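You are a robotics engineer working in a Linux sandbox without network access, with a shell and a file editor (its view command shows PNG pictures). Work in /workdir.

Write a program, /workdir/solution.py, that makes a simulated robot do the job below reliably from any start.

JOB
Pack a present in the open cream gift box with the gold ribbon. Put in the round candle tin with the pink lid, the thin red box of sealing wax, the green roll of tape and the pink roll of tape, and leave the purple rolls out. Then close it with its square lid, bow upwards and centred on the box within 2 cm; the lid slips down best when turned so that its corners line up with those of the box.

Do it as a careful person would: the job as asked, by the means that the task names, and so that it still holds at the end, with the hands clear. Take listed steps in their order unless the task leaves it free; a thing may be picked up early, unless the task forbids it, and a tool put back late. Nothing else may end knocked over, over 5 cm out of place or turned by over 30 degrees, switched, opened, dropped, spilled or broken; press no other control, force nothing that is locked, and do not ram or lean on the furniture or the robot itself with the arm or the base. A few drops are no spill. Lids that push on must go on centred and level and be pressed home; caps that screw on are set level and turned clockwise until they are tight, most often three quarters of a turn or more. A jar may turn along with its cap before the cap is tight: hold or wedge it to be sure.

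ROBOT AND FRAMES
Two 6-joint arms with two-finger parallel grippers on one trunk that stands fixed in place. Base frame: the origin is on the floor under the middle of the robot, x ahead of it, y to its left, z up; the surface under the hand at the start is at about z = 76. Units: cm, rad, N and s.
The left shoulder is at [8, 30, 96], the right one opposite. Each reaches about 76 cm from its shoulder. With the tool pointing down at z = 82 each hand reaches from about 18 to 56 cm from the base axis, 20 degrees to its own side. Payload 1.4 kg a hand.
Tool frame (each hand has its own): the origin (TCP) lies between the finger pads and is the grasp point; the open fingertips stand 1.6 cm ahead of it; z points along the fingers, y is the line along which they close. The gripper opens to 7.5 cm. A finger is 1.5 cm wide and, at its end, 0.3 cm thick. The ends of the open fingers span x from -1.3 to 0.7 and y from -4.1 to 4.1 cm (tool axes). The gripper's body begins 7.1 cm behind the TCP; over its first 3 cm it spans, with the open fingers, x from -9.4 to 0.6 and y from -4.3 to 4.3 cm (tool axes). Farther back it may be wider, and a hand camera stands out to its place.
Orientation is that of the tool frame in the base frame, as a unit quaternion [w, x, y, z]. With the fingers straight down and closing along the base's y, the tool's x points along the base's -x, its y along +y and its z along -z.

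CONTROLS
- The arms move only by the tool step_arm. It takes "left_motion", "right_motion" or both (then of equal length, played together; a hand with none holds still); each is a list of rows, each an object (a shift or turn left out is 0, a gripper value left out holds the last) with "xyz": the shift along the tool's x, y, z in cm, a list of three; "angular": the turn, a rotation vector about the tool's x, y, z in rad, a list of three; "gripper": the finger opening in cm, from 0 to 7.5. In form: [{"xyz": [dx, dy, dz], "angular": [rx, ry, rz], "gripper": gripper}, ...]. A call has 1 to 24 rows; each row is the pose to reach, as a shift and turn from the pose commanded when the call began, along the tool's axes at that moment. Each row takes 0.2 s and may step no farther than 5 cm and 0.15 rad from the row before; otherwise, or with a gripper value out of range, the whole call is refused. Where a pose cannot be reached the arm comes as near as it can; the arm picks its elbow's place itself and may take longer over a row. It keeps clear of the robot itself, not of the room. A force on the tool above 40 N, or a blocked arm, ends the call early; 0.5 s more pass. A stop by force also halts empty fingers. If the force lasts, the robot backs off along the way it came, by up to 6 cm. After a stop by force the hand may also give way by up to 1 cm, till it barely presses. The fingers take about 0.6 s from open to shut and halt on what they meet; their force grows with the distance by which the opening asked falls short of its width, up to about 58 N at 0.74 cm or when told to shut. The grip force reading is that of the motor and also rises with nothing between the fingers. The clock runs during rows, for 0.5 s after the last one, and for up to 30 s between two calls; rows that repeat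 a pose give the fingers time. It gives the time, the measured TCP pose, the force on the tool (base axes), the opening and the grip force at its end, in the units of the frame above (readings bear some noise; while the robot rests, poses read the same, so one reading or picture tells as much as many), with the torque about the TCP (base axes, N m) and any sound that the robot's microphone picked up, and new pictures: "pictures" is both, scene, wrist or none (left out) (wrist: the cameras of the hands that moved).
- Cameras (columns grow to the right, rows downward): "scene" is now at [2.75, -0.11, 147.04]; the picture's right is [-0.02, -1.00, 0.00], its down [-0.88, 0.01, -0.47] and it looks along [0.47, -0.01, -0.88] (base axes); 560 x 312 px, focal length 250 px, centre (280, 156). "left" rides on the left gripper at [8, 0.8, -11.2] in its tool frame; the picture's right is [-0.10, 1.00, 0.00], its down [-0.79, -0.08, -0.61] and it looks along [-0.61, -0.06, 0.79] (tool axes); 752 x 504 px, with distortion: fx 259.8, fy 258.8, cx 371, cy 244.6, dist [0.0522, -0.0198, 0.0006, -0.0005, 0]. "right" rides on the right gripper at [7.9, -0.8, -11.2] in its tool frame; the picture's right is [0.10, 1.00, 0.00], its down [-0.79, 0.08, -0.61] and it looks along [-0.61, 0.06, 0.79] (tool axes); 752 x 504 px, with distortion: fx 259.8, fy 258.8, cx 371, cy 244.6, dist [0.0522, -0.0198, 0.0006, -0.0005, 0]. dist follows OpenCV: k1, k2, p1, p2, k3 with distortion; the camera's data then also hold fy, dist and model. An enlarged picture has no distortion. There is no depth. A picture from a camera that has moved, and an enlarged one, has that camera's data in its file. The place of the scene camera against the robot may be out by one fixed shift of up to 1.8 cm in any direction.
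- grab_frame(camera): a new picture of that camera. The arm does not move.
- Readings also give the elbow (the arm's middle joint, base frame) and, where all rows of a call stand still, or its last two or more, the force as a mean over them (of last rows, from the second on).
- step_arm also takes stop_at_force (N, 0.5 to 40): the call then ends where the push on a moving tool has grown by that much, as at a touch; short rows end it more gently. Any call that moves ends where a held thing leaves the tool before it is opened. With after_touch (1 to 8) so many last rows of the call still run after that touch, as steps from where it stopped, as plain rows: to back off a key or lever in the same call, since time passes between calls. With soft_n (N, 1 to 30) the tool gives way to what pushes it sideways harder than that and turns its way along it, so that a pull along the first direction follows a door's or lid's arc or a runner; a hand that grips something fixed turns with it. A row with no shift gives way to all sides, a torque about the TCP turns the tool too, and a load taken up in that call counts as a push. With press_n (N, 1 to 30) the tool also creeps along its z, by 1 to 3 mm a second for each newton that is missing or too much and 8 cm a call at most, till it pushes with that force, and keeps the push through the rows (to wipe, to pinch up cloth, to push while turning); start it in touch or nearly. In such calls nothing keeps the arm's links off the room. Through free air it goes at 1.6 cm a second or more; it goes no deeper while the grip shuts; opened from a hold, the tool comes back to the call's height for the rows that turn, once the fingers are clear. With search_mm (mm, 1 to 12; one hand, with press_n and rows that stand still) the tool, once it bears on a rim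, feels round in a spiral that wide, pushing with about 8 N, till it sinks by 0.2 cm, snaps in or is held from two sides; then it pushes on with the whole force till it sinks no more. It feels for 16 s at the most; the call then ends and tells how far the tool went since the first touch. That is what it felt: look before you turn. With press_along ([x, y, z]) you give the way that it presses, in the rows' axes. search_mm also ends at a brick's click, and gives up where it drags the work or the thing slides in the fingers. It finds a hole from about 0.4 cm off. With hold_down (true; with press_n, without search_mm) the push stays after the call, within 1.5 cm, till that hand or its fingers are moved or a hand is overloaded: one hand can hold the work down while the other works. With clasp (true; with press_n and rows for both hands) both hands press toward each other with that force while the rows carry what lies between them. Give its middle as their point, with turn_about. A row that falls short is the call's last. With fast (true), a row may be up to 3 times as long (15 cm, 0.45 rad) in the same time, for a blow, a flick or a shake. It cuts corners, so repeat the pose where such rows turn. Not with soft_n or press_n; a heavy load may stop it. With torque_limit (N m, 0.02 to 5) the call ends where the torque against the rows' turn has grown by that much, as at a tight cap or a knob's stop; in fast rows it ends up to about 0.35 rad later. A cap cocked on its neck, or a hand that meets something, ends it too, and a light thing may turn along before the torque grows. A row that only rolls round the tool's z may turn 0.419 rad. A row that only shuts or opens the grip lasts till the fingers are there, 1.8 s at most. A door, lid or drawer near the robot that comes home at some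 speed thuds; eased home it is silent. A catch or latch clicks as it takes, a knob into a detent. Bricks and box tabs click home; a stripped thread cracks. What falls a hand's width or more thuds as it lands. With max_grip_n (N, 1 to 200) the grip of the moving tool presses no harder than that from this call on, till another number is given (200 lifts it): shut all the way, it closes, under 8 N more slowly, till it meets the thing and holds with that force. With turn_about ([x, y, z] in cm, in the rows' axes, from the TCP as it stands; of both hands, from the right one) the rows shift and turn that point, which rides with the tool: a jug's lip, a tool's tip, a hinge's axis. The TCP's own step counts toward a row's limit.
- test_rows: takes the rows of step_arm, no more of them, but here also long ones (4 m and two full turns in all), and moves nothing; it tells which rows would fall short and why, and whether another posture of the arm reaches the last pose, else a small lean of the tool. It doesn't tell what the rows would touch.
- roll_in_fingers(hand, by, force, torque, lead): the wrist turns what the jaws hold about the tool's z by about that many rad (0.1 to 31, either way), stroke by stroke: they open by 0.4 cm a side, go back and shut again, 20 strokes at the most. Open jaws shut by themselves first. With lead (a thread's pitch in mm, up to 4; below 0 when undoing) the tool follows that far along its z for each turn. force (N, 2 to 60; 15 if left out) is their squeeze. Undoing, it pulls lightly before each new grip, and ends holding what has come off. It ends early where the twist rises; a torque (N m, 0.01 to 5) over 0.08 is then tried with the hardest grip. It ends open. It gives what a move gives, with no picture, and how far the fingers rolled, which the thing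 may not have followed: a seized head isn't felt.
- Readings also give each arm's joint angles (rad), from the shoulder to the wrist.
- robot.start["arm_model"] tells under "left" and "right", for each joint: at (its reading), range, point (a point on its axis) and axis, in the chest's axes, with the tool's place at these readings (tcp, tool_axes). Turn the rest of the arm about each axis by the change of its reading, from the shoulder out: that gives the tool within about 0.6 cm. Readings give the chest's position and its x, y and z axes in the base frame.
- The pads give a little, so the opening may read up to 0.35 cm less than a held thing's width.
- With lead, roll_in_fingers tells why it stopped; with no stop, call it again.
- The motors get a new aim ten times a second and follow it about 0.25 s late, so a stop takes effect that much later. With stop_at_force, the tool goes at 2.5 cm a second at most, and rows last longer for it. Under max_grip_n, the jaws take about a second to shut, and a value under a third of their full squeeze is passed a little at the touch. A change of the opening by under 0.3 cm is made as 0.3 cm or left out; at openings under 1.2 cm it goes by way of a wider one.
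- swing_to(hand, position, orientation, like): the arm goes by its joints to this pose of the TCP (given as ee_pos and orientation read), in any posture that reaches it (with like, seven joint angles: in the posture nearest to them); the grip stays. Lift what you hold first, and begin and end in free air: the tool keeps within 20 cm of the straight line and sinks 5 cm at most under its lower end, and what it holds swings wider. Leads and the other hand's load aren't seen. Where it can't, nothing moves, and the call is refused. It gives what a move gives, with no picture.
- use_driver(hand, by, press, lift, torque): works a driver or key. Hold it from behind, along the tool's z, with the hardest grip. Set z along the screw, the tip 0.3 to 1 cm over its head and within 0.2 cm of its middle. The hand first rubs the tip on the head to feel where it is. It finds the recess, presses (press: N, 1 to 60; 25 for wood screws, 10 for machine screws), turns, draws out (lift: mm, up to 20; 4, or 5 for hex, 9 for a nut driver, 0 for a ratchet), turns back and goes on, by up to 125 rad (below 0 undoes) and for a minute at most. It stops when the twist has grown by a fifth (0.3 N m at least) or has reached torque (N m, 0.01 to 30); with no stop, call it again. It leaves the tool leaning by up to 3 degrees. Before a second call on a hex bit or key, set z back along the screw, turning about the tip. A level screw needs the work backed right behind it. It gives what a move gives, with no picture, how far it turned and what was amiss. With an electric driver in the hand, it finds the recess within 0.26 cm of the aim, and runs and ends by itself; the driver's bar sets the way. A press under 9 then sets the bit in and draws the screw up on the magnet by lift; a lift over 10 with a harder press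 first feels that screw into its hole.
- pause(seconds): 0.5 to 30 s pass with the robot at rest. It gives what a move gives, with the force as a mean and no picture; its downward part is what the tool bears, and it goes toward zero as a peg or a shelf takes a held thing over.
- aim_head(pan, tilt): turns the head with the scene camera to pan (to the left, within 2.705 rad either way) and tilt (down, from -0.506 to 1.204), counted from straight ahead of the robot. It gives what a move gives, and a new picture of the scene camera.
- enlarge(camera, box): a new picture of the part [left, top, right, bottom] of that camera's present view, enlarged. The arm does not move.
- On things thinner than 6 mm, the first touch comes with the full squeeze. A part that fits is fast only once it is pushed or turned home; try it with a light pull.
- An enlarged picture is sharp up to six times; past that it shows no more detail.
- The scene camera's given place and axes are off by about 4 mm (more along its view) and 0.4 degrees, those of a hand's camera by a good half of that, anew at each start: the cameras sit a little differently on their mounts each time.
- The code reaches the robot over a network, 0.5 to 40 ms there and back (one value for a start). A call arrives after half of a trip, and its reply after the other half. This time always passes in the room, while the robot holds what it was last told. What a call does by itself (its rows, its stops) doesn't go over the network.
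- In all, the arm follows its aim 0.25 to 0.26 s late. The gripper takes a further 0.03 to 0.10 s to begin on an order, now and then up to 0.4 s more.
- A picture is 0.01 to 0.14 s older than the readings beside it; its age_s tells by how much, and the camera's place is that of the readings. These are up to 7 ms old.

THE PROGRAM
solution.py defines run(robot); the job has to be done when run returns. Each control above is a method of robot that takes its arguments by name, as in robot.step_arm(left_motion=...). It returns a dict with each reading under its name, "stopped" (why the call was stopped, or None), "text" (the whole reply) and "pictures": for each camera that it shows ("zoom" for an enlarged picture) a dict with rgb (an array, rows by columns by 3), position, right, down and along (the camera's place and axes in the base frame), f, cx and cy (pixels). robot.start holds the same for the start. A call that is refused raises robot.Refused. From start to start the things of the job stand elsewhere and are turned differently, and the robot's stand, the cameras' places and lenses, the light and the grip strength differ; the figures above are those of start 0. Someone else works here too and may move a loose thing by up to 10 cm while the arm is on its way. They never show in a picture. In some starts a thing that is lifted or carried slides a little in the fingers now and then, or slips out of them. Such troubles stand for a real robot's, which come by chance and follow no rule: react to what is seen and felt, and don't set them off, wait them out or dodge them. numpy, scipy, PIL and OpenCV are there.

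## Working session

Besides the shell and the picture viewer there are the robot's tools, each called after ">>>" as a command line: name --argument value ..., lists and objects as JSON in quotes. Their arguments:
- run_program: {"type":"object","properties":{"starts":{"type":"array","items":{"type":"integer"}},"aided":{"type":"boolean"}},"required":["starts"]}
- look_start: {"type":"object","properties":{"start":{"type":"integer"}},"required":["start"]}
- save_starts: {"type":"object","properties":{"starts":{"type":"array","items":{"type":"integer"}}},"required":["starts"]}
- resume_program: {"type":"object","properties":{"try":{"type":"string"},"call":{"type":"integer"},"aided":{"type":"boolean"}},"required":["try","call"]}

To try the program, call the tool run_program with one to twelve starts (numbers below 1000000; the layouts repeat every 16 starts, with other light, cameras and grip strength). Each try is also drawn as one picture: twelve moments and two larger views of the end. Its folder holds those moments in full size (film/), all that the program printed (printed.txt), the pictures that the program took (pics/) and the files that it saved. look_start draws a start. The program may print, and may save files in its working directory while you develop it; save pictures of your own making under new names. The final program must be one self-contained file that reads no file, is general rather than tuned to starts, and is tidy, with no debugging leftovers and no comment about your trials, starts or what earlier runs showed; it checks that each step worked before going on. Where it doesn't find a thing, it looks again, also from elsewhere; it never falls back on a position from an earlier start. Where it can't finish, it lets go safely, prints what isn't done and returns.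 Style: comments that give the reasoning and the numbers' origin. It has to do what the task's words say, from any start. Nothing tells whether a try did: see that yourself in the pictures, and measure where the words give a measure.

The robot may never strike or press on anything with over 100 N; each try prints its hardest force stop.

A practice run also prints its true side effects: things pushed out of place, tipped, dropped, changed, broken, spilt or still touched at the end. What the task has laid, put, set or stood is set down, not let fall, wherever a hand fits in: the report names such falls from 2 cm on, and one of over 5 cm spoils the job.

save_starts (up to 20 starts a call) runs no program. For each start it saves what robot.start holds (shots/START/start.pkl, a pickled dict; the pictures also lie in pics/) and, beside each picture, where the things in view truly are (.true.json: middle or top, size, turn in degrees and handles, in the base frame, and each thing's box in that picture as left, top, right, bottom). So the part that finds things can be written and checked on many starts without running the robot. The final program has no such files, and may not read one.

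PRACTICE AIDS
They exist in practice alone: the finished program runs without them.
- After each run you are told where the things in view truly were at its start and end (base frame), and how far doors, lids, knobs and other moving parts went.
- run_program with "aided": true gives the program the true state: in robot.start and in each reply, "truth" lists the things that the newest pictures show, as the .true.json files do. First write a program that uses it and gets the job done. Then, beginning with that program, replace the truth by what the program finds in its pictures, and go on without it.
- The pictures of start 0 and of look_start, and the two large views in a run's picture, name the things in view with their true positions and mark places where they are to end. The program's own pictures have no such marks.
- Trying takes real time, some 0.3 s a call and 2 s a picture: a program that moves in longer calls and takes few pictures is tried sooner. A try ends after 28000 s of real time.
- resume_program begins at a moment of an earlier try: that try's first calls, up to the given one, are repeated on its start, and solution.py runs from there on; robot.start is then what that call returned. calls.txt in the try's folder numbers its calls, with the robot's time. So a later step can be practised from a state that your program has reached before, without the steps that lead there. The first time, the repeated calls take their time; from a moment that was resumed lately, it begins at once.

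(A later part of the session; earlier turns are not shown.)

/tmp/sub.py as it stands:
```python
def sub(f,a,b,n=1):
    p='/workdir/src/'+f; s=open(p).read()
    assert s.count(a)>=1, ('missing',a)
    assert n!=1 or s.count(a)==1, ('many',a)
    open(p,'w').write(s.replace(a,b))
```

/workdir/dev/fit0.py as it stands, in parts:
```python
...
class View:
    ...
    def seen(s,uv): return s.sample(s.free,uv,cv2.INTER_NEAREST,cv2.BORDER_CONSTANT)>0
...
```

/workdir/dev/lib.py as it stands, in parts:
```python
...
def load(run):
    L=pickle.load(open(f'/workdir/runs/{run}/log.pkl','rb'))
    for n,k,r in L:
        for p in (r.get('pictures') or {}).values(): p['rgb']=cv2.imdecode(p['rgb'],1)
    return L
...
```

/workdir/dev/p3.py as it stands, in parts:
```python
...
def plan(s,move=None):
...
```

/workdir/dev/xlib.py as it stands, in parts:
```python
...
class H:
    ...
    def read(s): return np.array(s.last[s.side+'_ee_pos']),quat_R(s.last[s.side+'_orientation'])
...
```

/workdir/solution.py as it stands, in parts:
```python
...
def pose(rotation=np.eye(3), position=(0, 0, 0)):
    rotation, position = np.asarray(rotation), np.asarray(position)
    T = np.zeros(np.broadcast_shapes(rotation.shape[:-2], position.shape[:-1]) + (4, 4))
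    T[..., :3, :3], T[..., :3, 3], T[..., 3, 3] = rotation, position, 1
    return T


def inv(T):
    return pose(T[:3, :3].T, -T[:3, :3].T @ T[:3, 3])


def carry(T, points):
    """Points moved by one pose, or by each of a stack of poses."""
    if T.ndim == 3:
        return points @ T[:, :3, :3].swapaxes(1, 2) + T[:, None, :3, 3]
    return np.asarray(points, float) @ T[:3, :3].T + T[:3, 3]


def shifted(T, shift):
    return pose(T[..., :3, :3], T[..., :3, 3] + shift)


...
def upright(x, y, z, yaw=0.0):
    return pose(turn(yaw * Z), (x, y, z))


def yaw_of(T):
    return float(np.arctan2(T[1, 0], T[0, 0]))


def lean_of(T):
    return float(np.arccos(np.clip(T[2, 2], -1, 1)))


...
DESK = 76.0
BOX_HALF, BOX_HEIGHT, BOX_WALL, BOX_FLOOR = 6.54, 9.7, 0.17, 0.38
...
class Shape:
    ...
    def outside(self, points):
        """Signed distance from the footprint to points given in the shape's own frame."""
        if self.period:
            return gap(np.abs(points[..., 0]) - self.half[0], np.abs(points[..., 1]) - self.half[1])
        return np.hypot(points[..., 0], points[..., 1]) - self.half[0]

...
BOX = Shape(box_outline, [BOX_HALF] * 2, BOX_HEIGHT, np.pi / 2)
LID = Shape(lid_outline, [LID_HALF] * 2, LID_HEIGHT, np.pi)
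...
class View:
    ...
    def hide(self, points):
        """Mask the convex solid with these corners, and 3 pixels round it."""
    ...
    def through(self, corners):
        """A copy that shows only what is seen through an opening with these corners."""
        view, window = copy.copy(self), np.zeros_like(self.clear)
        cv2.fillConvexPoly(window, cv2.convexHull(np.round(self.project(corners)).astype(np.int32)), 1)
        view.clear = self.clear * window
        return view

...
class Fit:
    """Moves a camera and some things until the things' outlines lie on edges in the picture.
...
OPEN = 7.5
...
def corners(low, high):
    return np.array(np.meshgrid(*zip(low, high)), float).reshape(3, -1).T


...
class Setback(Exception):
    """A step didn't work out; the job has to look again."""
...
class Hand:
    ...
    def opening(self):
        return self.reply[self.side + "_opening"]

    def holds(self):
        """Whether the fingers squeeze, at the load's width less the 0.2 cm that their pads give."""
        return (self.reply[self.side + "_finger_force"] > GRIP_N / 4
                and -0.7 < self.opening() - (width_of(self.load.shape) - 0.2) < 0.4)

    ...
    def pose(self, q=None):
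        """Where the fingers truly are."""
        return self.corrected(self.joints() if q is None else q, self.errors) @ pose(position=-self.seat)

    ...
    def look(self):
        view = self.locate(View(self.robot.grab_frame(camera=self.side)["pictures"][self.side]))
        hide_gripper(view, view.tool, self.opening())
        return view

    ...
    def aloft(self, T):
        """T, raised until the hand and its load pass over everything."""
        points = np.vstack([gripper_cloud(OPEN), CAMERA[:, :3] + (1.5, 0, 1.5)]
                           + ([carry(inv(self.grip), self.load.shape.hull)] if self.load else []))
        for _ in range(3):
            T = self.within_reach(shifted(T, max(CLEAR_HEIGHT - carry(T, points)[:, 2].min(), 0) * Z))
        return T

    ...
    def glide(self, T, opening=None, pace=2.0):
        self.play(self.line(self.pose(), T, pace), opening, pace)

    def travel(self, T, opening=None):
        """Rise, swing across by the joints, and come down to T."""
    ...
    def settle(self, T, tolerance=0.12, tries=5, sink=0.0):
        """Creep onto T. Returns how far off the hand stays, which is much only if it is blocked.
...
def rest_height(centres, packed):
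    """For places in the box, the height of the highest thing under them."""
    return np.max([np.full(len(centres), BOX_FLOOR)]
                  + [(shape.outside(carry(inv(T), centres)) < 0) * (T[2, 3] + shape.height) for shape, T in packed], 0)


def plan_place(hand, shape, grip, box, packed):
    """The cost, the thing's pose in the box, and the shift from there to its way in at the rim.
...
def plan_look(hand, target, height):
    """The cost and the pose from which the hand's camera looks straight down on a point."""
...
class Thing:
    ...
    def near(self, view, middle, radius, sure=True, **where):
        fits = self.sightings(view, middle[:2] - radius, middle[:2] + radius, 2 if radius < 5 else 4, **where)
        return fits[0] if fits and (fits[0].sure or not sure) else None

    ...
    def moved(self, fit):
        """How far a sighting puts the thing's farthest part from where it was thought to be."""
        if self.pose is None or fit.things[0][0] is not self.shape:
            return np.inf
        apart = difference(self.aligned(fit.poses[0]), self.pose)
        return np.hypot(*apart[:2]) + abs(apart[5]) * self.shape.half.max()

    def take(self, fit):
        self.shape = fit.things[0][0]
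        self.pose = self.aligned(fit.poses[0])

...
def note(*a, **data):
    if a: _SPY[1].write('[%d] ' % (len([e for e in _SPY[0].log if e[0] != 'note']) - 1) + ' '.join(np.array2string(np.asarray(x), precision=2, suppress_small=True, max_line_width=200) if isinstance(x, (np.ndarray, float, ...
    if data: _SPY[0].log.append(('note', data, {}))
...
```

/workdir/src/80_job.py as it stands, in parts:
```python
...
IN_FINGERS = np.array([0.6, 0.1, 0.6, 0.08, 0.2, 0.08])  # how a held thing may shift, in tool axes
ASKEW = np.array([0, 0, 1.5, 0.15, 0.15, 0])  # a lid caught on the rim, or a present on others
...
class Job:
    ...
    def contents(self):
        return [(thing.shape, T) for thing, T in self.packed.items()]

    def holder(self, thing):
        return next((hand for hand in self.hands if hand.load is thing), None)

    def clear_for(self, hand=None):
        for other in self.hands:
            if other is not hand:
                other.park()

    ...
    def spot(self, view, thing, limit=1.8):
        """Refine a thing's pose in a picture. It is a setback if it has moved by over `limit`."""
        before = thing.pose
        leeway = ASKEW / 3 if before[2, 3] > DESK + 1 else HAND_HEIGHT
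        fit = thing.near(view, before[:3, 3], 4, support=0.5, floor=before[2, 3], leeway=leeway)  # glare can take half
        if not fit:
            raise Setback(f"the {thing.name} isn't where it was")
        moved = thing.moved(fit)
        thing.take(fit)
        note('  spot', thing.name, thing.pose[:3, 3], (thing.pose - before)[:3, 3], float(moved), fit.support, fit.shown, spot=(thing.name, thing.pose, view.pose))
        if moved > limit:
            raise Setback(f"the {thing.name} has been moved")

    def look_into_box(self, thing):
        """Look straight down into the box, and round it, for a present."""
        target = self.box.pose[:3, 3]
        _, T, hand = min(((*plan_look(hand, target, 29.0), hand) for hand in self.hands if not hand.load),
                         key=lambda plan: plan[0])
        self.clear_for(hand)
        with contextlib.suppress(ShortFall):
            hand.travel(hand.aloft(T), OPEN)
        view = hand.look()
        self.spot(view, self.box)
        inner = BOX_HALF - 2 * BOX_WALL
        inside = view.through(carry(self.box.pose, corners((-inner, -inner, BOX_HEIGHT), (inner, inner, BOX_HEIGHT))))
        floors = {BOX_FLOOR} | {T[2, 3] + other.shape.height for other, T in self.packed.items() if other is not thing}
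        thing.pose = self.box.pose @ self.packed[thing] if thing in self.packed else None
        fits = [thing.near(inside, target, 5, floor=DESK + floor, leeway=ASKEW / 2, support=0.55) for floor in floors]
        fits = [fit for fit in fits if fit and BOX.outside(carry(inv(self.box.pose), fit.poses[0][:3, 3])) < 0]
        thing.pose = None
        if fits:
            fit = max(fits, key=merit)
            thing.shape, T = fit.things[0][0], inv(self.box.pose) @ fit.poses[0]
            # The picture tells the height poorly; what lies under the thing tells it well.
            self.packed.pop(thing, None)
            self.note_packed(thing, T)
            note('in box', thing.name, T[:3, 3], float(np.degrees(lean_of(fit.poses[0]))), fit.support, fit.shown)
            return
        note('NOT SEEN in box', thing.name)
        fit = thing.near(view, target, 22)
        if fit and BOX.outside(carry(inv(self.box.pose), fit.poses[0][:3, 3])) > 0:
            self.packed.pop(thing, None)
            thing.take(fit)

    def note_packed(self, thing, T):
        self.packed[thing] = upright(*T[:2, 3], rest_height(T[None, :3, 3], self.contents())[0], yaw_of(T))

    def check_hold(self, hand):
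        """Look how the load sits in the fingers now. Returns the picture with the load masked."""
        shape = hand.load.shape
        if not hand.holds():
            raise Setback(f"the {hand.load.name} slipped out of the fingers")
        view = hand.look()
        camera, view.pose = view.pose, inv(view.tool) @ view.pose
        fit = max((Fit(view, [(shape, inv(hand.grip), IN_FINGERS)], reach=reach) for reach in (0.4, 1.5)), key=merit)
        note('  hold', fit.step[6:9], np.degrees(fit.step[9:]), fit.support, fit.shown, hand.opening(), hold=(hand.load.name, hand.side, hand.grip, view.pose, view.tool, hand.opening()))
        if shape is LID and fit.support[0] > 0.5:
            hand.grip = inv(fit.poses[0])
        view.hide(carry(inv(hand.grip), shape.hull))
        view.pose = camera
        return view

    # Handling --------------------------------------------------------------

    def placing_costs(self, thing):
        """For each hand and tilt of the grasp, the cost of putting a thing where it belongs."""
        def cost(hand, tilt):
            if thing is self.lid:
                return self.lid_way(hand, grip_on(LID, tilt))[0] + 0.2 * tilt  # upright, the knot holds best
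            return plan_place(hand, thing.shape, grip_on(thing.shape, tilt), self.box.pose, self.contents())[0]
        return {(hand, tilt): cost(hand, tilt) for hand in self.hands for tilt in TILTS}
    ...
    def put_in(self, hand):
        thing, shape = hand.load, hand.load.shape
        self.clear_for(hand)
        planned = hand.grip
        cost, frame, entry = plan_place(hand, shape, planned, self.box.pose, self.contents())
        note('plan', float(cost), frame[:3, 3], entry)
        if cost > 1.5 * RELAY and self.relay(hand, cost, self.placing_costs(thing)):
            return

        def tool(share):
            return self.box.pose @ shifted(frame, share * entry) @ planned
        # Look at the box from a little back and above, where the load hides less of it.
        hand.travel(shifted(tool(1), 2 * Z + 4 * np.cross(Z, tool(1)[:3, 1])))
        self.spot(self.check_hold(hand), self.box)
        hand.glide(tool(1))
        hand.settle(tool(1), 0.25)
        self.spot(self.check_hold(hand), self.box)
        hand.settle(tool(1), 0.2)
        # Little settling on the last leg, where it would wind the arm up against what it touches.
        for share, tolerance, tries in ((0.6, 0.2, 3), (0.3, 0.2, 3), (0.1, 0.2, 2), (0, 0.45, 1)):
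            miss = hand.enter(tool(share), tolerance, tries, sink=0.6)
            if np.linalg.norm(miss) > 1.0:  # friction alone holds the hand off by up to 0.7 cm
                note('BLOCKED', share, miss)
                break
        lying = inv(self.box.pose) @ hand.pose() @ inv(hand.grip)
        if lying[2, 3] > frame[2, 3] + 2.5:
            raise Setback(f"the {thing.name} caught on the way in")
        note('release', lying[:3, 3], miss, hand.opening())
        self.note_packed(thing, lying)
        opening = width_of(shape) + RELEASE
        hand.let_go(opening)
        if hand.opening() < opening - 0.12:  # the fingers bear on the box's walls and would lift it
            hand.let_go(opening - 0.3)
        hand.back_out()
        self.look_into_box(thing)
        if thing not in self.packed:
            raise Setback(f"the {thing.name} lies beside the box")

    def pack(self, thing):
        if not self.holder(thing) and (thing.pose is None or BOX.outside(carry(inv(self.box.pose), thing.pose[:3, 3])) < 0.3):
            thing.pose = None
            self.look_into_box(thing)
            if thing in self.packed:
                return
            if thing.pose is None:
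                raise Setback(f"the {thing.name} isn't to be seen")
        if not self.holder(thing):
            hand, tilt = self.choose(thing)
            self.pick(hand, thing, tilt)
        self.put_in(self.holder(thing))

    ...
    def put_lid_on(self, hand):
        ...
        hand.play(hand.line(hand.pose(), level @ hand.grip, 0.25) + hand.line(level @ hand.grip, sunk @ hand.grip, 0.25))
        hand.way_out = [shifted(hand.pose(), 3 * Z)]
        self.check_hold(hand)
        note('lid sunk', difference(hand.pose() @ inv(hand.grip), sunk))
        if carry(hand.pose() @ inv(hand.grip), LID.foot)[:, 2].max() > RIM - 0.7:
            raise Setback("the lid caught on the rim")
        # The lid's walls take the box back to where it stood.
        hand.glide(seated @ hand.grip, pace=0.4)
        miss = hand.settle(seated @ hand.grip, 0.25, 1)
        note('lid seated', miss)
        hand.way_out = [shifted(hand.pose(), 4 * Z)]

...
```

```bash
cd /workdir && cat > /tmp/e.py <<'E'
exec(open('/tmp/sub.py').read())
s=open('/workdir/src/80_job.py').read()
a=s.index('    def look_into_box(self, thing):'); b=s.index('    # Handling ---')
new='''    def look_into_box(self, thing):
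        """Look straight down into the box, and round it, for a present. Returns whether it was seen."""
        # From 29 cm up the walls hide little of the floor, and the fingers still clear the rim.
        plans = [(*plan_look(hand, self.box.pose[:3, 3], 29.0), hand) for hand in self.hands if not hand.load]
        for _, T, hand in sorted(plans, key=lambda plan: plan[0]):
            self.clear_for(hand)
            with contextlib.suppress(ShortFall):
                hand.travel(hand.aloft(T), OPEN)
            view = hand.look()
            self.spot(view, self.box)
            if self.find_in_box(view, thing):
                return True
            note('NOT SEEN in box', thing.name)
            fit = thing.near(view, self.box.pose[:3, 3], 22)
            if fit and not self.over_box(fit.poses[0]):
                self.packed.pop(thing, None)
                thing.take(fit)
                return True
        return False

    def find_in_box(self, view, thing):
        """Search the box's floor, and the top of each thing in it, for a present."""
        inner = BOX_HALF - 2 * BOX_WALL
        inside = view.through(carry(self.box.pose, corners((-inner, -inner, BOX_HEIGHT), (inner, inner, BOX_HEIGHT))))
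        floors = {BOX_FLOOR} | {T[2, 3] + other.shape.height for other, T in self.packed.items() if other is not thing}
        thing.pose = self.box.pose @ self.packed[thing] if thing in self.packed else None
        fits = [thing.near(inside, self.box.pose[:3, 3], 5, floor=DESK + floor, leeway=ASKEW / 2, support=0.55)
                for floor in floors]
        fits = [fit for fit in fits if fit and self.over_box(fit.poses[0])]
        thing.pose = None
        if fits:
            fit = max(fits, key=merit)
            thing.shape = fit.things[0][0]
            self.mark_packed(thing, inv(self.box.pose) @ fit.poses[0])
            note('in box', thing.name, (inv(self.box.pose) @ fit.poses[0])[:3, 3], float(np.degrees(lean_of(fit.poses[0]))), fit.support, fit.shown)
        return bool(fits)

    def mark_packed(self, thing, T):
        """A picture tells a thing's height poorly; what lies under the thing tells it well."""
        self.packed.pop(thing, None)
        self.packed[thing] = upright(*T[:2, 3], rest_height(T[None, :3, 3], self.contents())[0], yaw_of(T))

    def check_hold(self, hand):
        """Check that the load is still held. The lid turns on its knot, so look how it sits now."""
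        if not hand.holds():
            raise Setback(f"the {hand.load.name} slipped out of the fingers")
        if hand.load is self.lid:
            view = hand.look()
            view.pose = inv(view.tool) @ view.pose
            fit = max((Fit(view, [(LID, inv(hand.grip), IN_FINGERS)], reach=reach) for reach in (0.4, 1.5)), key=merit)
            note('  hold', fit.step[6:9], np.degrees(fit.step[9:]), fit.support, fit.shown, hand.opening(), hold=(hand.load.name, hand.side, hand.grip, view.pose, view.tool, hand.opening()))
            if fit.support[0] > 0.5:
                hand.grip = inv(fit.poses[0])

    def spot_box_past_load(self, hand):
        self.check_hold(hand)
        view = hand.look()
        view.hide(carry(view.tool @ inv(hand.grip), hand.load.shape.hull))
        self.spot(view, self.box)

'''
open('/workdir/src/80_job.py','w').write(s[:a]+new+s[b:])
sub('80_job.py','''    def holder(self, thing):''','''    def over_box(self, T):
        return BOX.outside(carry(inv(self.box.pose), T[:3, 3])) < 0

    def holder(self, thing):''')
sub('80_job.py','''        self.spot(self.check_hold(hand), self.box)
        hand.glide(tool(1))
        hand.settle(tool(1), 0.25)
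        self.spot(self.check_hold(hand), self.box)
''','''        self.spot_box_past_load(hand)
        hand.glide(shifted(tool(1), 2 * Z))  # stay high over the rim, in case the load has slid down
        hand.glide(tool(1))
        hand.settle(tool(1), 0.25)
        self.spot_box_past_load(hand)
''')
sub('80_job.py',"self.note_packed(thing, lying)","self.mark_packed(thing, lying)")
sub('80_job.py','''        self.look_into_box(thing)
        if thing not in self.packed:
            raise Setback(f"the {thing.name} lies beside the box")
''','''        if not self.look_into_box(thing):
            print(f"The {thing.name} was let go inside the box, but can't be made out there.")
        elif thing not in self.packed:
            raise Setback(f"the {thing.name} lies beside the box")
''')
sub('80_job.py','''        if not self.holder(thing) and (thing.pose is None or BOX.outside(carry(inv(self.box.pose), thing.pose[:3, 3])) < 0.3):
            thing.pose = None
            self.look_into_box(thing)
            if thing in self.packed:
                return
            if thing.pose is None:
                raise Setback(f"the {thing.name} isn't to be seen")
''','''        if not self.holder(thing) and (thing.pose is None or self.over_box(thing.pose)):
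            thing.pose = None  # it isn't on the desk: it may have slipped into the box
            if not self.look_into_box(thing):
                raise Setback(f"the {thing.name} isn't to be seen")
            if thing in self.packed:
                return
''')
sub('80_job.py','''        miss = hand.settle(seated @ hand.grip, 0.25, 1)
        note('lid seated', miss)
''','''        hand.settle(seated @ hand.grip, 0.25, 1)
''')
sub('80_job.py','''        planned = hand.grip
        cost, frame, entry = plan_place(hand, shape, planned, self.box.pose, self.contents())
''','''        cost, frame, entry = plan_place(hand, shape, hand.grip, self.box.pose, self.contents())
''')
sub('80_job.py','''        def tool(share):
            return self.box.pose @ shifted(frame, share * entry) @ planned
''','''        def tool(share):  # at this share of the way from the thing's place up to the rim
            return self.box.pose @ shifted(frame, share * entry) @ hand.grip

''')
sub('80_job.py','''        moved = thing.moved(fit)
        thing.take(fit)
''','''        moved = thing.moved(fit)
        thing.take(fit)
''')
E
python3 /tmp/e.py; cat > dev/final.sh <<'E'
#!/bin/bash
# final.sh: the tidy build, without logging
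cd /workdir; cat src/*.py | grep -vE '^\s*(for f in fits: )?note\(' > solution.py; python3 -m py_compile solution.py
E
chmod +x dev/final.sh; dev/final.sh; grep -n 'note' solution.py; awk 'length>120 {print NR": "length}' solution.py; wc -l solution.py; python3 -m pyflakes solution.py 2>&1 | head; sed -n '/^# The job/,$p' solution.py
```

```text
958: 121
1556: 121
1612 solution.py
python3.13: No module named pyflakes
# The job.
# ---------------------------------------------------------------------------

HEAD_AIMS = [(-0.05, 1.0), (0.3, 1.1), (-0.4, 0.9)]
# Calibration views: (of the hand's own side's landmark or of the box, cm short of it, turn of
# the heading, tilt, roll, height). They differ in every joint, so that each offset shows.
CALIBRATION_LOOKS = [(False, 9, 0.0, 0.3, 0.0, 93), (False, 10, 0.8, 0.3, 0.0, 92), (True, 10, -0.7, 0.3, 0.0, 91),
                     (True, 12, 0.0, 0.65, 0.0, 91), (False, 11, -0.4, 0.4, 0.3, 93)]
LANDMARK = np.array([0.15, 0.15, 1e-3, 1e-3, 1e-3, 0.01])  # how well the head's camera places a thing
IN_FINGERS = np.array([0.6, 0.1, 0.6, 0.08, 0.2, 0.08])  # how a held thing may shift, in tool axes
ASKEW = np.array([0, 0, 1.5, 0.15, 0.15, 0])  # a lid caught on the rim, or a present on others
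HAND_HEIGHT = np.array([0, 0, 0.1, 0, 0, 0])  # what a hand's camera adds to the doubt in height
TILTS = np.radians([0, 10, 20, 30, 40, 50])
# The lid's way on: its first corner's offsets beyond the box's two walls and depth below the rim,
# and its lean. At 0.19 rad the next two corners are 1.9 cm higher, so they stay over the rim.
LID_WAY = [(0.85, 0.85, -0.6, 0.19), (0.85, 0.85, 1.2, 0.19), (-0.7, 0.85, 1.2, 0.19), (-0.7, -0.7, 1.2, 0.19),
           (-1.1, -1.1, 1.2, 0), (-1.2, -1.2, 1.7, 0), (0, 0, LID_DEPTH + 0.1, 0)]
RELAY = 0.4  # the cost of setting a thing down on the desk, to take it with a better grasp
SETBACKS = 14


class Job:
    def __init__(self, robot):
        self.robot, self.head = robot, Head(robot)
        self.hands = [Hand(robot, "left"), Hand(robot, "right")]
        self.box = Thing("gift box", [BOX])
        self.lid = Thing("lid", [LID], "gold", ribbon_colour)
        self.presents = [Thing("candle tin", [TIN], "pink", tin_colour),
                         Thing("sealing wax", [WAX, WAX_FLAT], "red", wax_colour),
                         Thing("green tape", [TAPE], "green", tape_colour),
                         Thing("pink tape", [TAPE], "pink", tape_colour)]
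        self.things = [self.box, self.lid, *self.presents]
        self.packed = {}  # present: its pose in the box's frame
        self.grasps = []  # (thing, hand, tilt) of each grasp that was begun
        self.relayed = set()
        self.box_home = None  # where the box stood when the lid was first brought to it
        self.surveyed = self.closed = False

    def on_desk(self, *but):
        return [thing for thing in self.things if thing.pose is not None and thing not in but]

    def obstacles(self, *but):
        return [(thing.shape, thing.pose) for thing in self.on_desk(*but)]

    def contents(self):
        return [(thing.shape, T) for thing, T in self.packed.items()]

    def over_box(self, T):
        return BOX.outside(carry(inv(self.box.pose), T[:3, 3])) < 0

    def holder(self, thing):
        return next((hand for hand in self.hands if hand.load is thing), None)

    def clear_for(self, hand=None):
        for other in self.hands:
            if other is not hand:
                other.park()

    # Looking ---------------------------------------------------------------

    def survey(self):
        """Find, with the arms out of the way, all that is neither packed nor held."""
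        self.clear_for()
        missing = [thing for thing in self.things if thing not in self.packed and not self.holder(thing)]
        self.head.aim(*HEAD_AIMS[0])
        if self.box_home is not None and self.lid in missing and self.find_lid_on_box():
            missing = [thing for thing in missing if thing not in (self.box, self.lid)]
        for aim in HEAD_AIMS:
            if missing:
                if aim != HEAD_AIMS[0]:
                    self.head.aim(*aim)
                for thing, fit in self.head.find(missing).items():
                    thing.take(fit)
                    thing.pose = upright(*thing.pose[:2, 3], DESK, yaw_of(thing.pose))
                    missing.remove(thing)
        for thing in missing:
            if thing is not self.box:
                thing.pose = None
        if self.box in missing:
            raise Setback("the gift box isn't to be seen")
        self.surveyed = True

    def find_lid_on_box(self):
        """Look whether the lid lies on the box, and if so whether it sits right."""
        view = self.head.zoom(np.vstack([self.box.hull(), self.box.hull() + 5 * Z]), 1.9)
        lid = self.lid.near(view, self.box.pose[:3, 3], 8, floor=RIM - LID_DEPTH / 2, leeway=ASKEW)
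        if not lid or lid.poses[0][2, 3] < DESK + 4:
            return False
        self.lid.take(lid)
        view.hide(self.lid.hull())
        box = max((Fit(view, [(BOX, T, view.on_desk)]) for T in (
            self.box.pose, self.box.aligned(upright(*self.lid.pose[:2, 3], DESK, yaw_of(self.lid.pose))))), key=merit)
        if box.support[0] > 0.65:
            self.box.take(box)
        on_box = inv(self.box.pose) @ self.lid.pose
        # One picture tells the distance poorly, so the lid's offset is taken across the line of
        # sight. Caught on the rim, it would lean by 0.18 rad or be 2.6 cm too high.
        sight = carry(inv(self.box.pose), view.pose[:3, 3]) - on_box[:3, 3]
        offset = on_box[:3, 3] - (BOX_HEIGHT - LID_DEPTH) * Z
        self.closed = (np.linalg.norm(np.cross(offset, sight)) < 0.6 * np.linalg.norm(sight)
                       and offset[2] < 1.4 and lean_of(on_box) < 0.08)
        return True

    def calibrate(self, hand):
        """Learn where the hand truly is from its camera's views of the box and the lid."""
        self.clear_for(hand)
        hand.forget()
        views, learnt, anchors = [], 0, set()
        for own_side, short, swing, tilt, roll, height in CALIBRATION_LOOKS:
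            anchor = self.lid if own_side and hand.side == "right" and self.lid.pose is not None else self.box
            toward = anchor.pose[:3, 3] - hand.chain.base
            axes = tool_axes(np.arctan2(toward[1], toward[0]) + swing, tilt, roll)
            ahead = np.cross(axes[:, 1], Z)
            with contextlib.suppress(ShortFall):  # any pose will do, since the readings tell it
                hand.travel(hand.aloft(pose(axes, (*(anchor.pose[:3, 3] - short * ahead)[:2], height))), OPEN)
            view = hand.look()
            views.append(view)
            anchors.add(anchor)
            T = anchor.pose
            for rough in search(view, anchor.shape, T[:2, 3] - 4, T[:2, 3] + 4, DESK, 2):
                alone = Fit(view, [(anchor.shape, anchor.aligned(rough), view.on_desk)], view.doubt, reach=1.5)
                fit = Fit(view, [(anchor.shape, T, LANDMARK)] + [(*o, LANDMARK) for o in self.obstacles(anchor)],
                          view.doubt, T @ inv(alone.poses[0]) @ alone.camera, reach=0.8)
                # A moved anchor would be at odds with the other things, or with what is known already.
                surprise = fit.step[:6] @ np.linalg.solve(view.doubt, fit.step[:6])
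                others = fit.support[1:][fit.shown[1:] > 0.6]
                if fit.support[0] > 0.75 and surprise < 40 and (len(others) < 2 or others.max() > 0.6):
                    hand.learn(fit)
                    learnt += 1
                    break
        hand.seat = camera_seat(views, hand.mount)
        if learnt < 3:
            raise Setback(f"the {hand.side} hand's camera didn't find the box where it was")
        hand.park()
        for anchor in anchors:  # had one been moved meanwhile, the calibration would be out by as much
            self.spot(self.head.zoom(anchor.hull()), anchor, 0.7)
        hand.calibrated = True

    def spot(self, view, thing, limit=1.8):
        """Refine a thing's pose in a picture. It is a setback if it has moved by over `limit`."""
        before = thing.pose
        leeway = ASKEW / 3 if before[2, 3] > DESK + 1 else HAND_HEIGHT
        fit = thing.near(view, before[:3, 3], 4, support=0.5, floor=before[2, 3], leeway=leeway)  # glare can take half
        if not fit:
            raise Setback(f"the {thing.name} isn't where it was")
        moved = thing.moved(fit)
        thing.take(fit)
        if moved > limit:
            raise Setback(f"the {thing.name} has been moved")

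    def look_into_box(self, thing):
        """Look straight down into the box, and round it, for a present. Returns whether it was seen."""
        # From 29 cm up the walls hide little of the floor, and the fingers still clear the rim.
        plans = [(*plan_look(hand, self.box.pose[:3, 3], 29.0), hand) for hand in self.hands if not hand.load]
        for _, T, hand in sorted(plans, key=lambda plan: plan[0]):
            self.clear_for(hand)
            with contextlib.suppress(ShortFall):
                hand.travel(hand.aloft(T), OPEN)
            view = hand.look()
            self.spot(view, self.box)
            if self.find_in_box(view, thing):
                return True
            fit = thing.near(view, self.box.pose[:3, 3], 22)
            if fit and not self.over_box(fit.poses[0]):
                self.packed.pop(thing, None)
                thing.take(fit)
                return True
        return False

    def find_in_box(self, view, thing):
        """Search the box's floor, and the top of each thing in it, for a present."""
        inner = BOX_HALF - 2 * BOX_WALL
        inside = view.through(carry(self.box.pose, corners((-inner, -inner, BOX_HEIGHT), (inner, inner, BOX_HEIGHT))))
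        floors = {BOX_FLOOR} | {T[2, 3] + other.shape.height for other, T in self.packed.items() if other is not thing}
        thing.pose = self.box.pose @ self.packed[thing] if thing in self.packed else None
        fits = [thing.near(inside, self.box.pose[:3, 3], 5, floor=DESK + floor, leeway=ASKEW / 2, support=0.55)
                for floor in floors]
        fits = [fit for fit in fits if fit and self.over_box(fit.poses[0])]
        thing.pose = None
        if fits:
            fit = max(fits, key=merit)
            thing.shape = fit.things[0][0]
            self.mark_packed(thing, inv(self.box.pose) @ fit.poses[0])
        return bool(fits)

    def mark_packed(self, thing, T):
        """A picture tells a thing's height poorly; what lies under the thing tells it well."""
        self.packed.pop(thing, None)
        self.packed[thing] = upright(*T[:2, 3], rest_height(T[None, :3, 3], self.contents())[0], yaw_of(T))

    def check_hold(self, hand):
        """Check that the load is still held. The lid turns on its knot, so look how it sits now."""
        if not hand.holds():
            raise Setback(f"the {hand.load.name} slipped out of the fingers")
        if hand.load is self.lid:
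            view = hand.look()
            view.pose = inv(view.tool) @ view.pose
            fit = max((Fit(view, [(LID, inv(hand.grip), IN_FINGERS)], reach=reach) for reach in (0.4, 1.5)), key=merit)
            if fit.support[0] > 0.5:
                hand.grip = inv(fit.poses[0])

    def spot_box_past_load(self, hand):
        self.check_hold(hand)
        view = hand.look()
        view.hide(carry(view.tool @ inv(hand.grip), hand.load.shape.hull))
        self.spot(view, self.box)

    # Handling --------------------------------------------------------------

    def placing_costs(self, thing):
        """For each hand and tilt of the grasp, the cost of putting a thing where it belongs."""
        def cost(hand, tilt):
            if thing is self.lid:
                return self.lid_way(hand, grip_on(LID, tilt))[0] + 0.2 * tilt  # upright, the knot holds best
            return plan_place(hand, thing.shape, grip_on(thing.shape, tilt), self.box.pose, self.contents())[0]
        return {(hand, tilt): cost(hand, tilt) for hand in self.hands for tilt in TILTS}

    def choose(self, thing):
        """The hand and the tilt to take a thing with. A grasp that came to nothing before costs more."""
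        placing, costs = self.placing_costs(thing), {}
        for (hand, tilt), place in placing.items():
            pick = plan_pick(hand, thing.shape, thing.pose, tilt, self.obstacles(thing))[0]
            if pick < 1.5:
                costs[hand, tilt] = (pick + min(place, min(placing.values()) + RELAY)
                                     + 0.1 * self.grasps.count((thing, hand, tilt)))
        if not costs:
            raise Setback(f"no hand gets at the {thing.name}")
        hand, tilt = min(costs, key=costs.get)
        self.grasps.append((thing, hand, tilt))
        return hand, tilt

    def relay(self, hand, cost, placing):
        """Set the load down on the desk, once at most, if another grasp would place it much better."""
        thing, best = hand.load, min(placing, key=placing.get)
        if thing in self.relayed or cost < placing[best] + RELAY:
            return False
        detour, frame = plan_relay(hand, *best, self.obstacles())
        if detour > min(cost - placing[best], 1):
            return False
        self.relayed.add(thing)
        self.set_down(hand, frame)
        return True

    def set_down(self, hand, frame):
        thing = hand.load
        self.clear_for(hand)
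        hand.travel(shifted(frame, 3 * Z) @ hand.grip)
        self.check_hold(hand)
        hand.enter(shifted(frame, 0.1 * Z) @ hand.grip, 0.3, 2, sink=0.3)
        lying = hand.pose() @ inv(hand.grip)
        thing.pose = upright(*lying[:2, 3], frame[2, 3], yaw_of(lying))
        hand.let_go(min(width_of(thing.shape) + 2.2, OPEN))
        hand.back_out()

    def pick(self, hand, thing, tilt):
        self.clear_for(hand)
        shape, grip = thing.shape, grip_on(thing.shape, tilt)
        opening = min(width_of(shape) + 2.2, OPEN)
        frame = plan_pick(hand, shape, thing.pose, tilt, self.obstacles(thing))[1]
        own = inv(thing.pose) @ frame @ grip
        # Come down in stages and look again at each, since the thing may be moved meanwhile.
        hand.travel(shifted(thing.pose @ own, 7 * Z), opening)
        self.spot(hand.look(), thing)
        hand.enter(shifted(thing.pose @ own, 2.6 * Z), 0.3, sink=0.3)
        self.spot(hand.look(), thing)
        hand.settle(shifted(thing.pose @ own, 2.6 * Z), 0.2, sink=0.3)
        if hand.enter(thing.pose @ own, 0.15)[2] > 0.5:
            raise Setback(f"the fingers didn't come down round the {thing.name}")
        held = hand.shut()
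        if abs(held - width_of(shape) + 0.2) > 0.6:
            hand.let_go(opening)
            raise Setback(f"the fingers missed the {thing.name}")
        # The fingers have centred it between them.
        reached = grip @ inv(thing.pose @ own) @ hand.pose()
        hand.load, hand.grip = thing, pose(grip[:3, :3], reached[:3, 3] * [1, 0, 1])
        hand.origin, hand.way_out, thing.pose = thing.pose @ own @ inv(grip), [], None
        self.check_hold(hand)
        hand.glide(shifted(hand.pose(), 3 * Z), pace=1.0)
        self.check_hold(hand)

    def put_in(self, hand):
        thing, shape = hand.load, hand.load.shape
        self.clear_for(hand)
        cost, frame, entry = plan_place(hand, shape, hand.grip, self.box.pose, self.contents())
        if cost > 1.5 * RELAY and self.relay(hand, cost, self.placing_costs(thing)):
            return

        def tool(share):  # at this share of the way from the thing's place up to the rim
            return self.box.pose @ shifted(frame, share * entry) @ hand.grip

        # Look at the box from a little back and above, where the load hides less of it.
        hand.travel(shifted(tool(1), 2 * Z + 4 * np.cross(Z, tool(1)[:3, 1])))
        self.spot_box_past_load(hand)
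        hand.glide(shifted(tool(1), 2 * Z))  # stay high over the rim, in case the load has slid down
        hand.glide(tool(1))
        hand.settle(tool(1), 0.25)
        self.spot_box_past_load(hand)
        hand.settle(tool(1), 0.2)
        # Little settling on the last leg, where it would wind the arm up against what it touches.
        for share, tolerance, tries in ((0.6, 0.2, 3), (0.3, 0.2, 3), (0.1, 0.2, 2), (0, 0.45, 1)):
            miss = hand.enter(tool(share), tolerance, tries, sink=0.6)
            if np.linalg.norm(miss) > 1.0:  # friction alone holds the hand off by up to 0.7 cm
                break
        lying = inv(self.box.pose) @ hand.pose() @ inv(hand.grip)
        if lying[2, 3] > frame[2, 3] + 2.5:
            raise Setback(f"the {thing.name} caught on the way in")
        self.mark_packed(thing, lying)
        opening = width_of(shape) + RELEASE
        hand.let_go(opening)
        if hand.opening() < opening - 0.12:  # the fingers bear on the box's walls and would lift it
            hand.let_go(opening - 0.3)
        hand.back_out()
        if not self.look_into_box(thing):
            print(f"The {thing.name} was let go inside the box, but can't be made out there.")
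        elif thing not in self.packed:
            raise Setback(f"the {thing.name} lies beside the box")

    def pack(self, thing):
        if not self.holder(thing) and (thing.pose is None or self.over_box(thing.pose)):
            thing.pose = None  # it isn't on the desk: it may have slipped into the box
            if not self.look_into_box(thing):
                raise Setback(f"the {thing.name} isn't to be seen")
            if thing in self.packed:
                return
        if not self.holder(thing):
            hand, tilt = self.choose(thing)
            self.pick(hand, thing, tilt)
        self.put_in(self.holder(thing))

    def lid_way(self, hand, grip):
        """The cost of setting the lid on with this grip, and the lid's poses on the way.

        The lid has only 0.17 cm of play a side, and the arm wobbles by as much. So it goes on
        corner first, wide of the box, and draws first one and then the other of that corner's
        walls against the box, which squares the box to it. It keeps on drawing while it is
        levelled, so that all the play is at the far walls as they pass the rim.
        """
        plans = []
        for quarter, corner in np.ndindex(4, 4):
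            a, b = self.box.pose[:3, :3] @ SIDES[corner], self.box.pose[:3, :3] @ SIDES[corner - 1]
            seat = self.box.pose @ upright(0, 0, BOX_HEIGHT, quarter * np.pi / 2)
            way = np.array([nudge(np.r_[out_a * a + out_b * b - depth * Z, lean * np.cross(Z, a + b) / np.sqrt(2)],
                                  seat[:3, 3] + LID_HALF * (a + b)) @ seat for out_a, out_b, depth, lean in LID_WAY])
            outward = (seat[:3, 3] - hand.chain.base)[:2]
            # Pressed down, the arm gives way outward: with the near corner first, that helps.
            cost = (strain(hand, way @ grip).max() + 0.05 * (hand.solve(way @ grip)[0][:, 5] ** 2).max()
                    + 0.1 * (a + b)[:2] @ outward / np.linalg.norm(outward))
            if self.box_home is not None:  # a try that fails leaves the box drawn 2.5 cm aside
                cost += 0.5 * tightness(4.5 - np.linalg.norm(self.box.pose[:3, 3] - 1.8 * (a + b) - self.box_home))
            plans.append((cost, way))
        return min(plans, key=lambda plan: plan[0])

    def close(self):
        if not self.holder(self.lid):
            if self.lid.pose is None:
                raise Setback("the lid isn't to be seen")
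            hand, tilt = self.choose(self.lid)
            if self.lid.pose[2, 3] < DESK + 1:
                # The lid will hide the box, so the hand looks at it first, from about where it will be.
                self.clear_for(hand)
                T = self.lid_way(hand, grip_on(LID, tilt))[1][-1] @ grip_on(LID, tilt)
                with contextlib.suppress(ShortFall):
                    hand.travel(shifted(T, 6 * Z + 4 * np.cross(Z, T[:3, 1])), OPEN)
                self.spot(hand.look(), self.box)
            self.pick(hand, self.lid, tilt)
        hand = self.holder(self.lid)
        if self.relay(hand, self.lid_way(hand, hand.grip)[0], self.placing_costs(self.lid)):
            return
        if self.box_home is None:
            self.box_home = self.box.pose[:3, 3]
        self.put_lid_on(hand)
        self.lid.pose = hand.pose() @ inv(hand.grip)
        hand.let_go(4)
        hand.back_out()
        self.survey()
        if not self.closed:
            raise Setback("the lid doesn't sit right")

    def put_lid_on(self, hand):
        self.clear_for(hand)
        over, down, *drawing, level, sunk, seated = self.lid_way(hand, hand.grip)[1]
        hand.travel(shifted(over, 1.5 * Z) @ hand.grip)
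        self.check_hold(hand)
        width = hand.opening()
        hand.glide(over @ hand.grip)
        hand.settle(over @ hand.grip, 0.15)
        hand.way_out = [shifted(hand.pose(), 2 * Z)]
        for T in (down, *drawing):
            while True:
                hand.glide(T @ hand.grip, pace=0.3)
                miss = hand.settle(T @ hand.grip, 0.2, 2)
                if hand.opening() > width - 0.08:
                    break
                # The fingers have closed further: the knot has turned between them.
                self.check_hold(hand)
                width = hand.opening()
            if miss[2] > 0.55:
                raise Setback("the lid's corner came down on the rim")
        hand.play(hand.line(hand.pose(), level @ hand.grip, 0.25) + hand.line(level @ hand.grip, sunk @ hand.grip, 0.25))
        hand.way_out = [shifted(hand.pose(), 3 * Z)]
        self.check_hold(hand)
        if carry(hand.pose() @ inv(hand.grip), LID.foot)[:, 2].max() > RIM - 0.7:
            raise Setback("the lid caught on the rim")
        # The lid's walls take the box back to where it stood.
        hand.glide(seated @ hand.grip, pace=0.4)
        hand.settle(seated @ hand.grip, 0.25, 1)
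        hand.way_out = [shifted(hand.pose(), 4 * Z)]

    def work(self):
        """Do whatever is still to be done."""
        reply = self.robot.pause(seconds=1.0)  # what has slipped comes to rest
        for hand in self.hands:
            hand.reply = reply
            if hand.load and not hand.holds():
                hand.load = None
            hand.back_out()
        if not self.surveyed:
            self.survey()
        for hand in self.hands[::-1]:
            if not hand.calibrated:
                self.calibrate(hand)
        for thing in self.presents:
            while thing not in self.packed:
                self.pack(thing)
        while not self.closed:
            self.close()

    def give_up(self):
        """Put back what the hands hold, draw them off, and tell what is left undone."""
        for hand in self.hands:
            try:
                hand.back_out()
                if hand.load:
                    self.set_down(hand, hand.origin)
                hand.park()
            except (Setback, self.robot.Refused) as setback:
                print(f"The {hand.side} hand couldn't be cleared:", setback)
        undone = [f"the {thing.name} isn't in the box" for thing in self.presents if thing not in self.packed]
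        print("Not done:", "; ".join(undone + ["the box isn't closed"]))


def run(robot):
    job = Job(robot)
    for count in range(1, SETBACKS + 1):
        try:
            job.work()
            print("Done: the four presents are in the box and its lid is on.")
            return
        except (Setback, robot.Refused) as setback:
            print("Looking again:", str(setback).split(";")[0][:80])
            job.surveyed = False
            if count % 5 == 0:  # so many setbacks may come from a bad calibration
                for hand in job.hands:
                    hand.calibrated &= bool(hand.load) or job.box_home is not None
    job.give_up()
```

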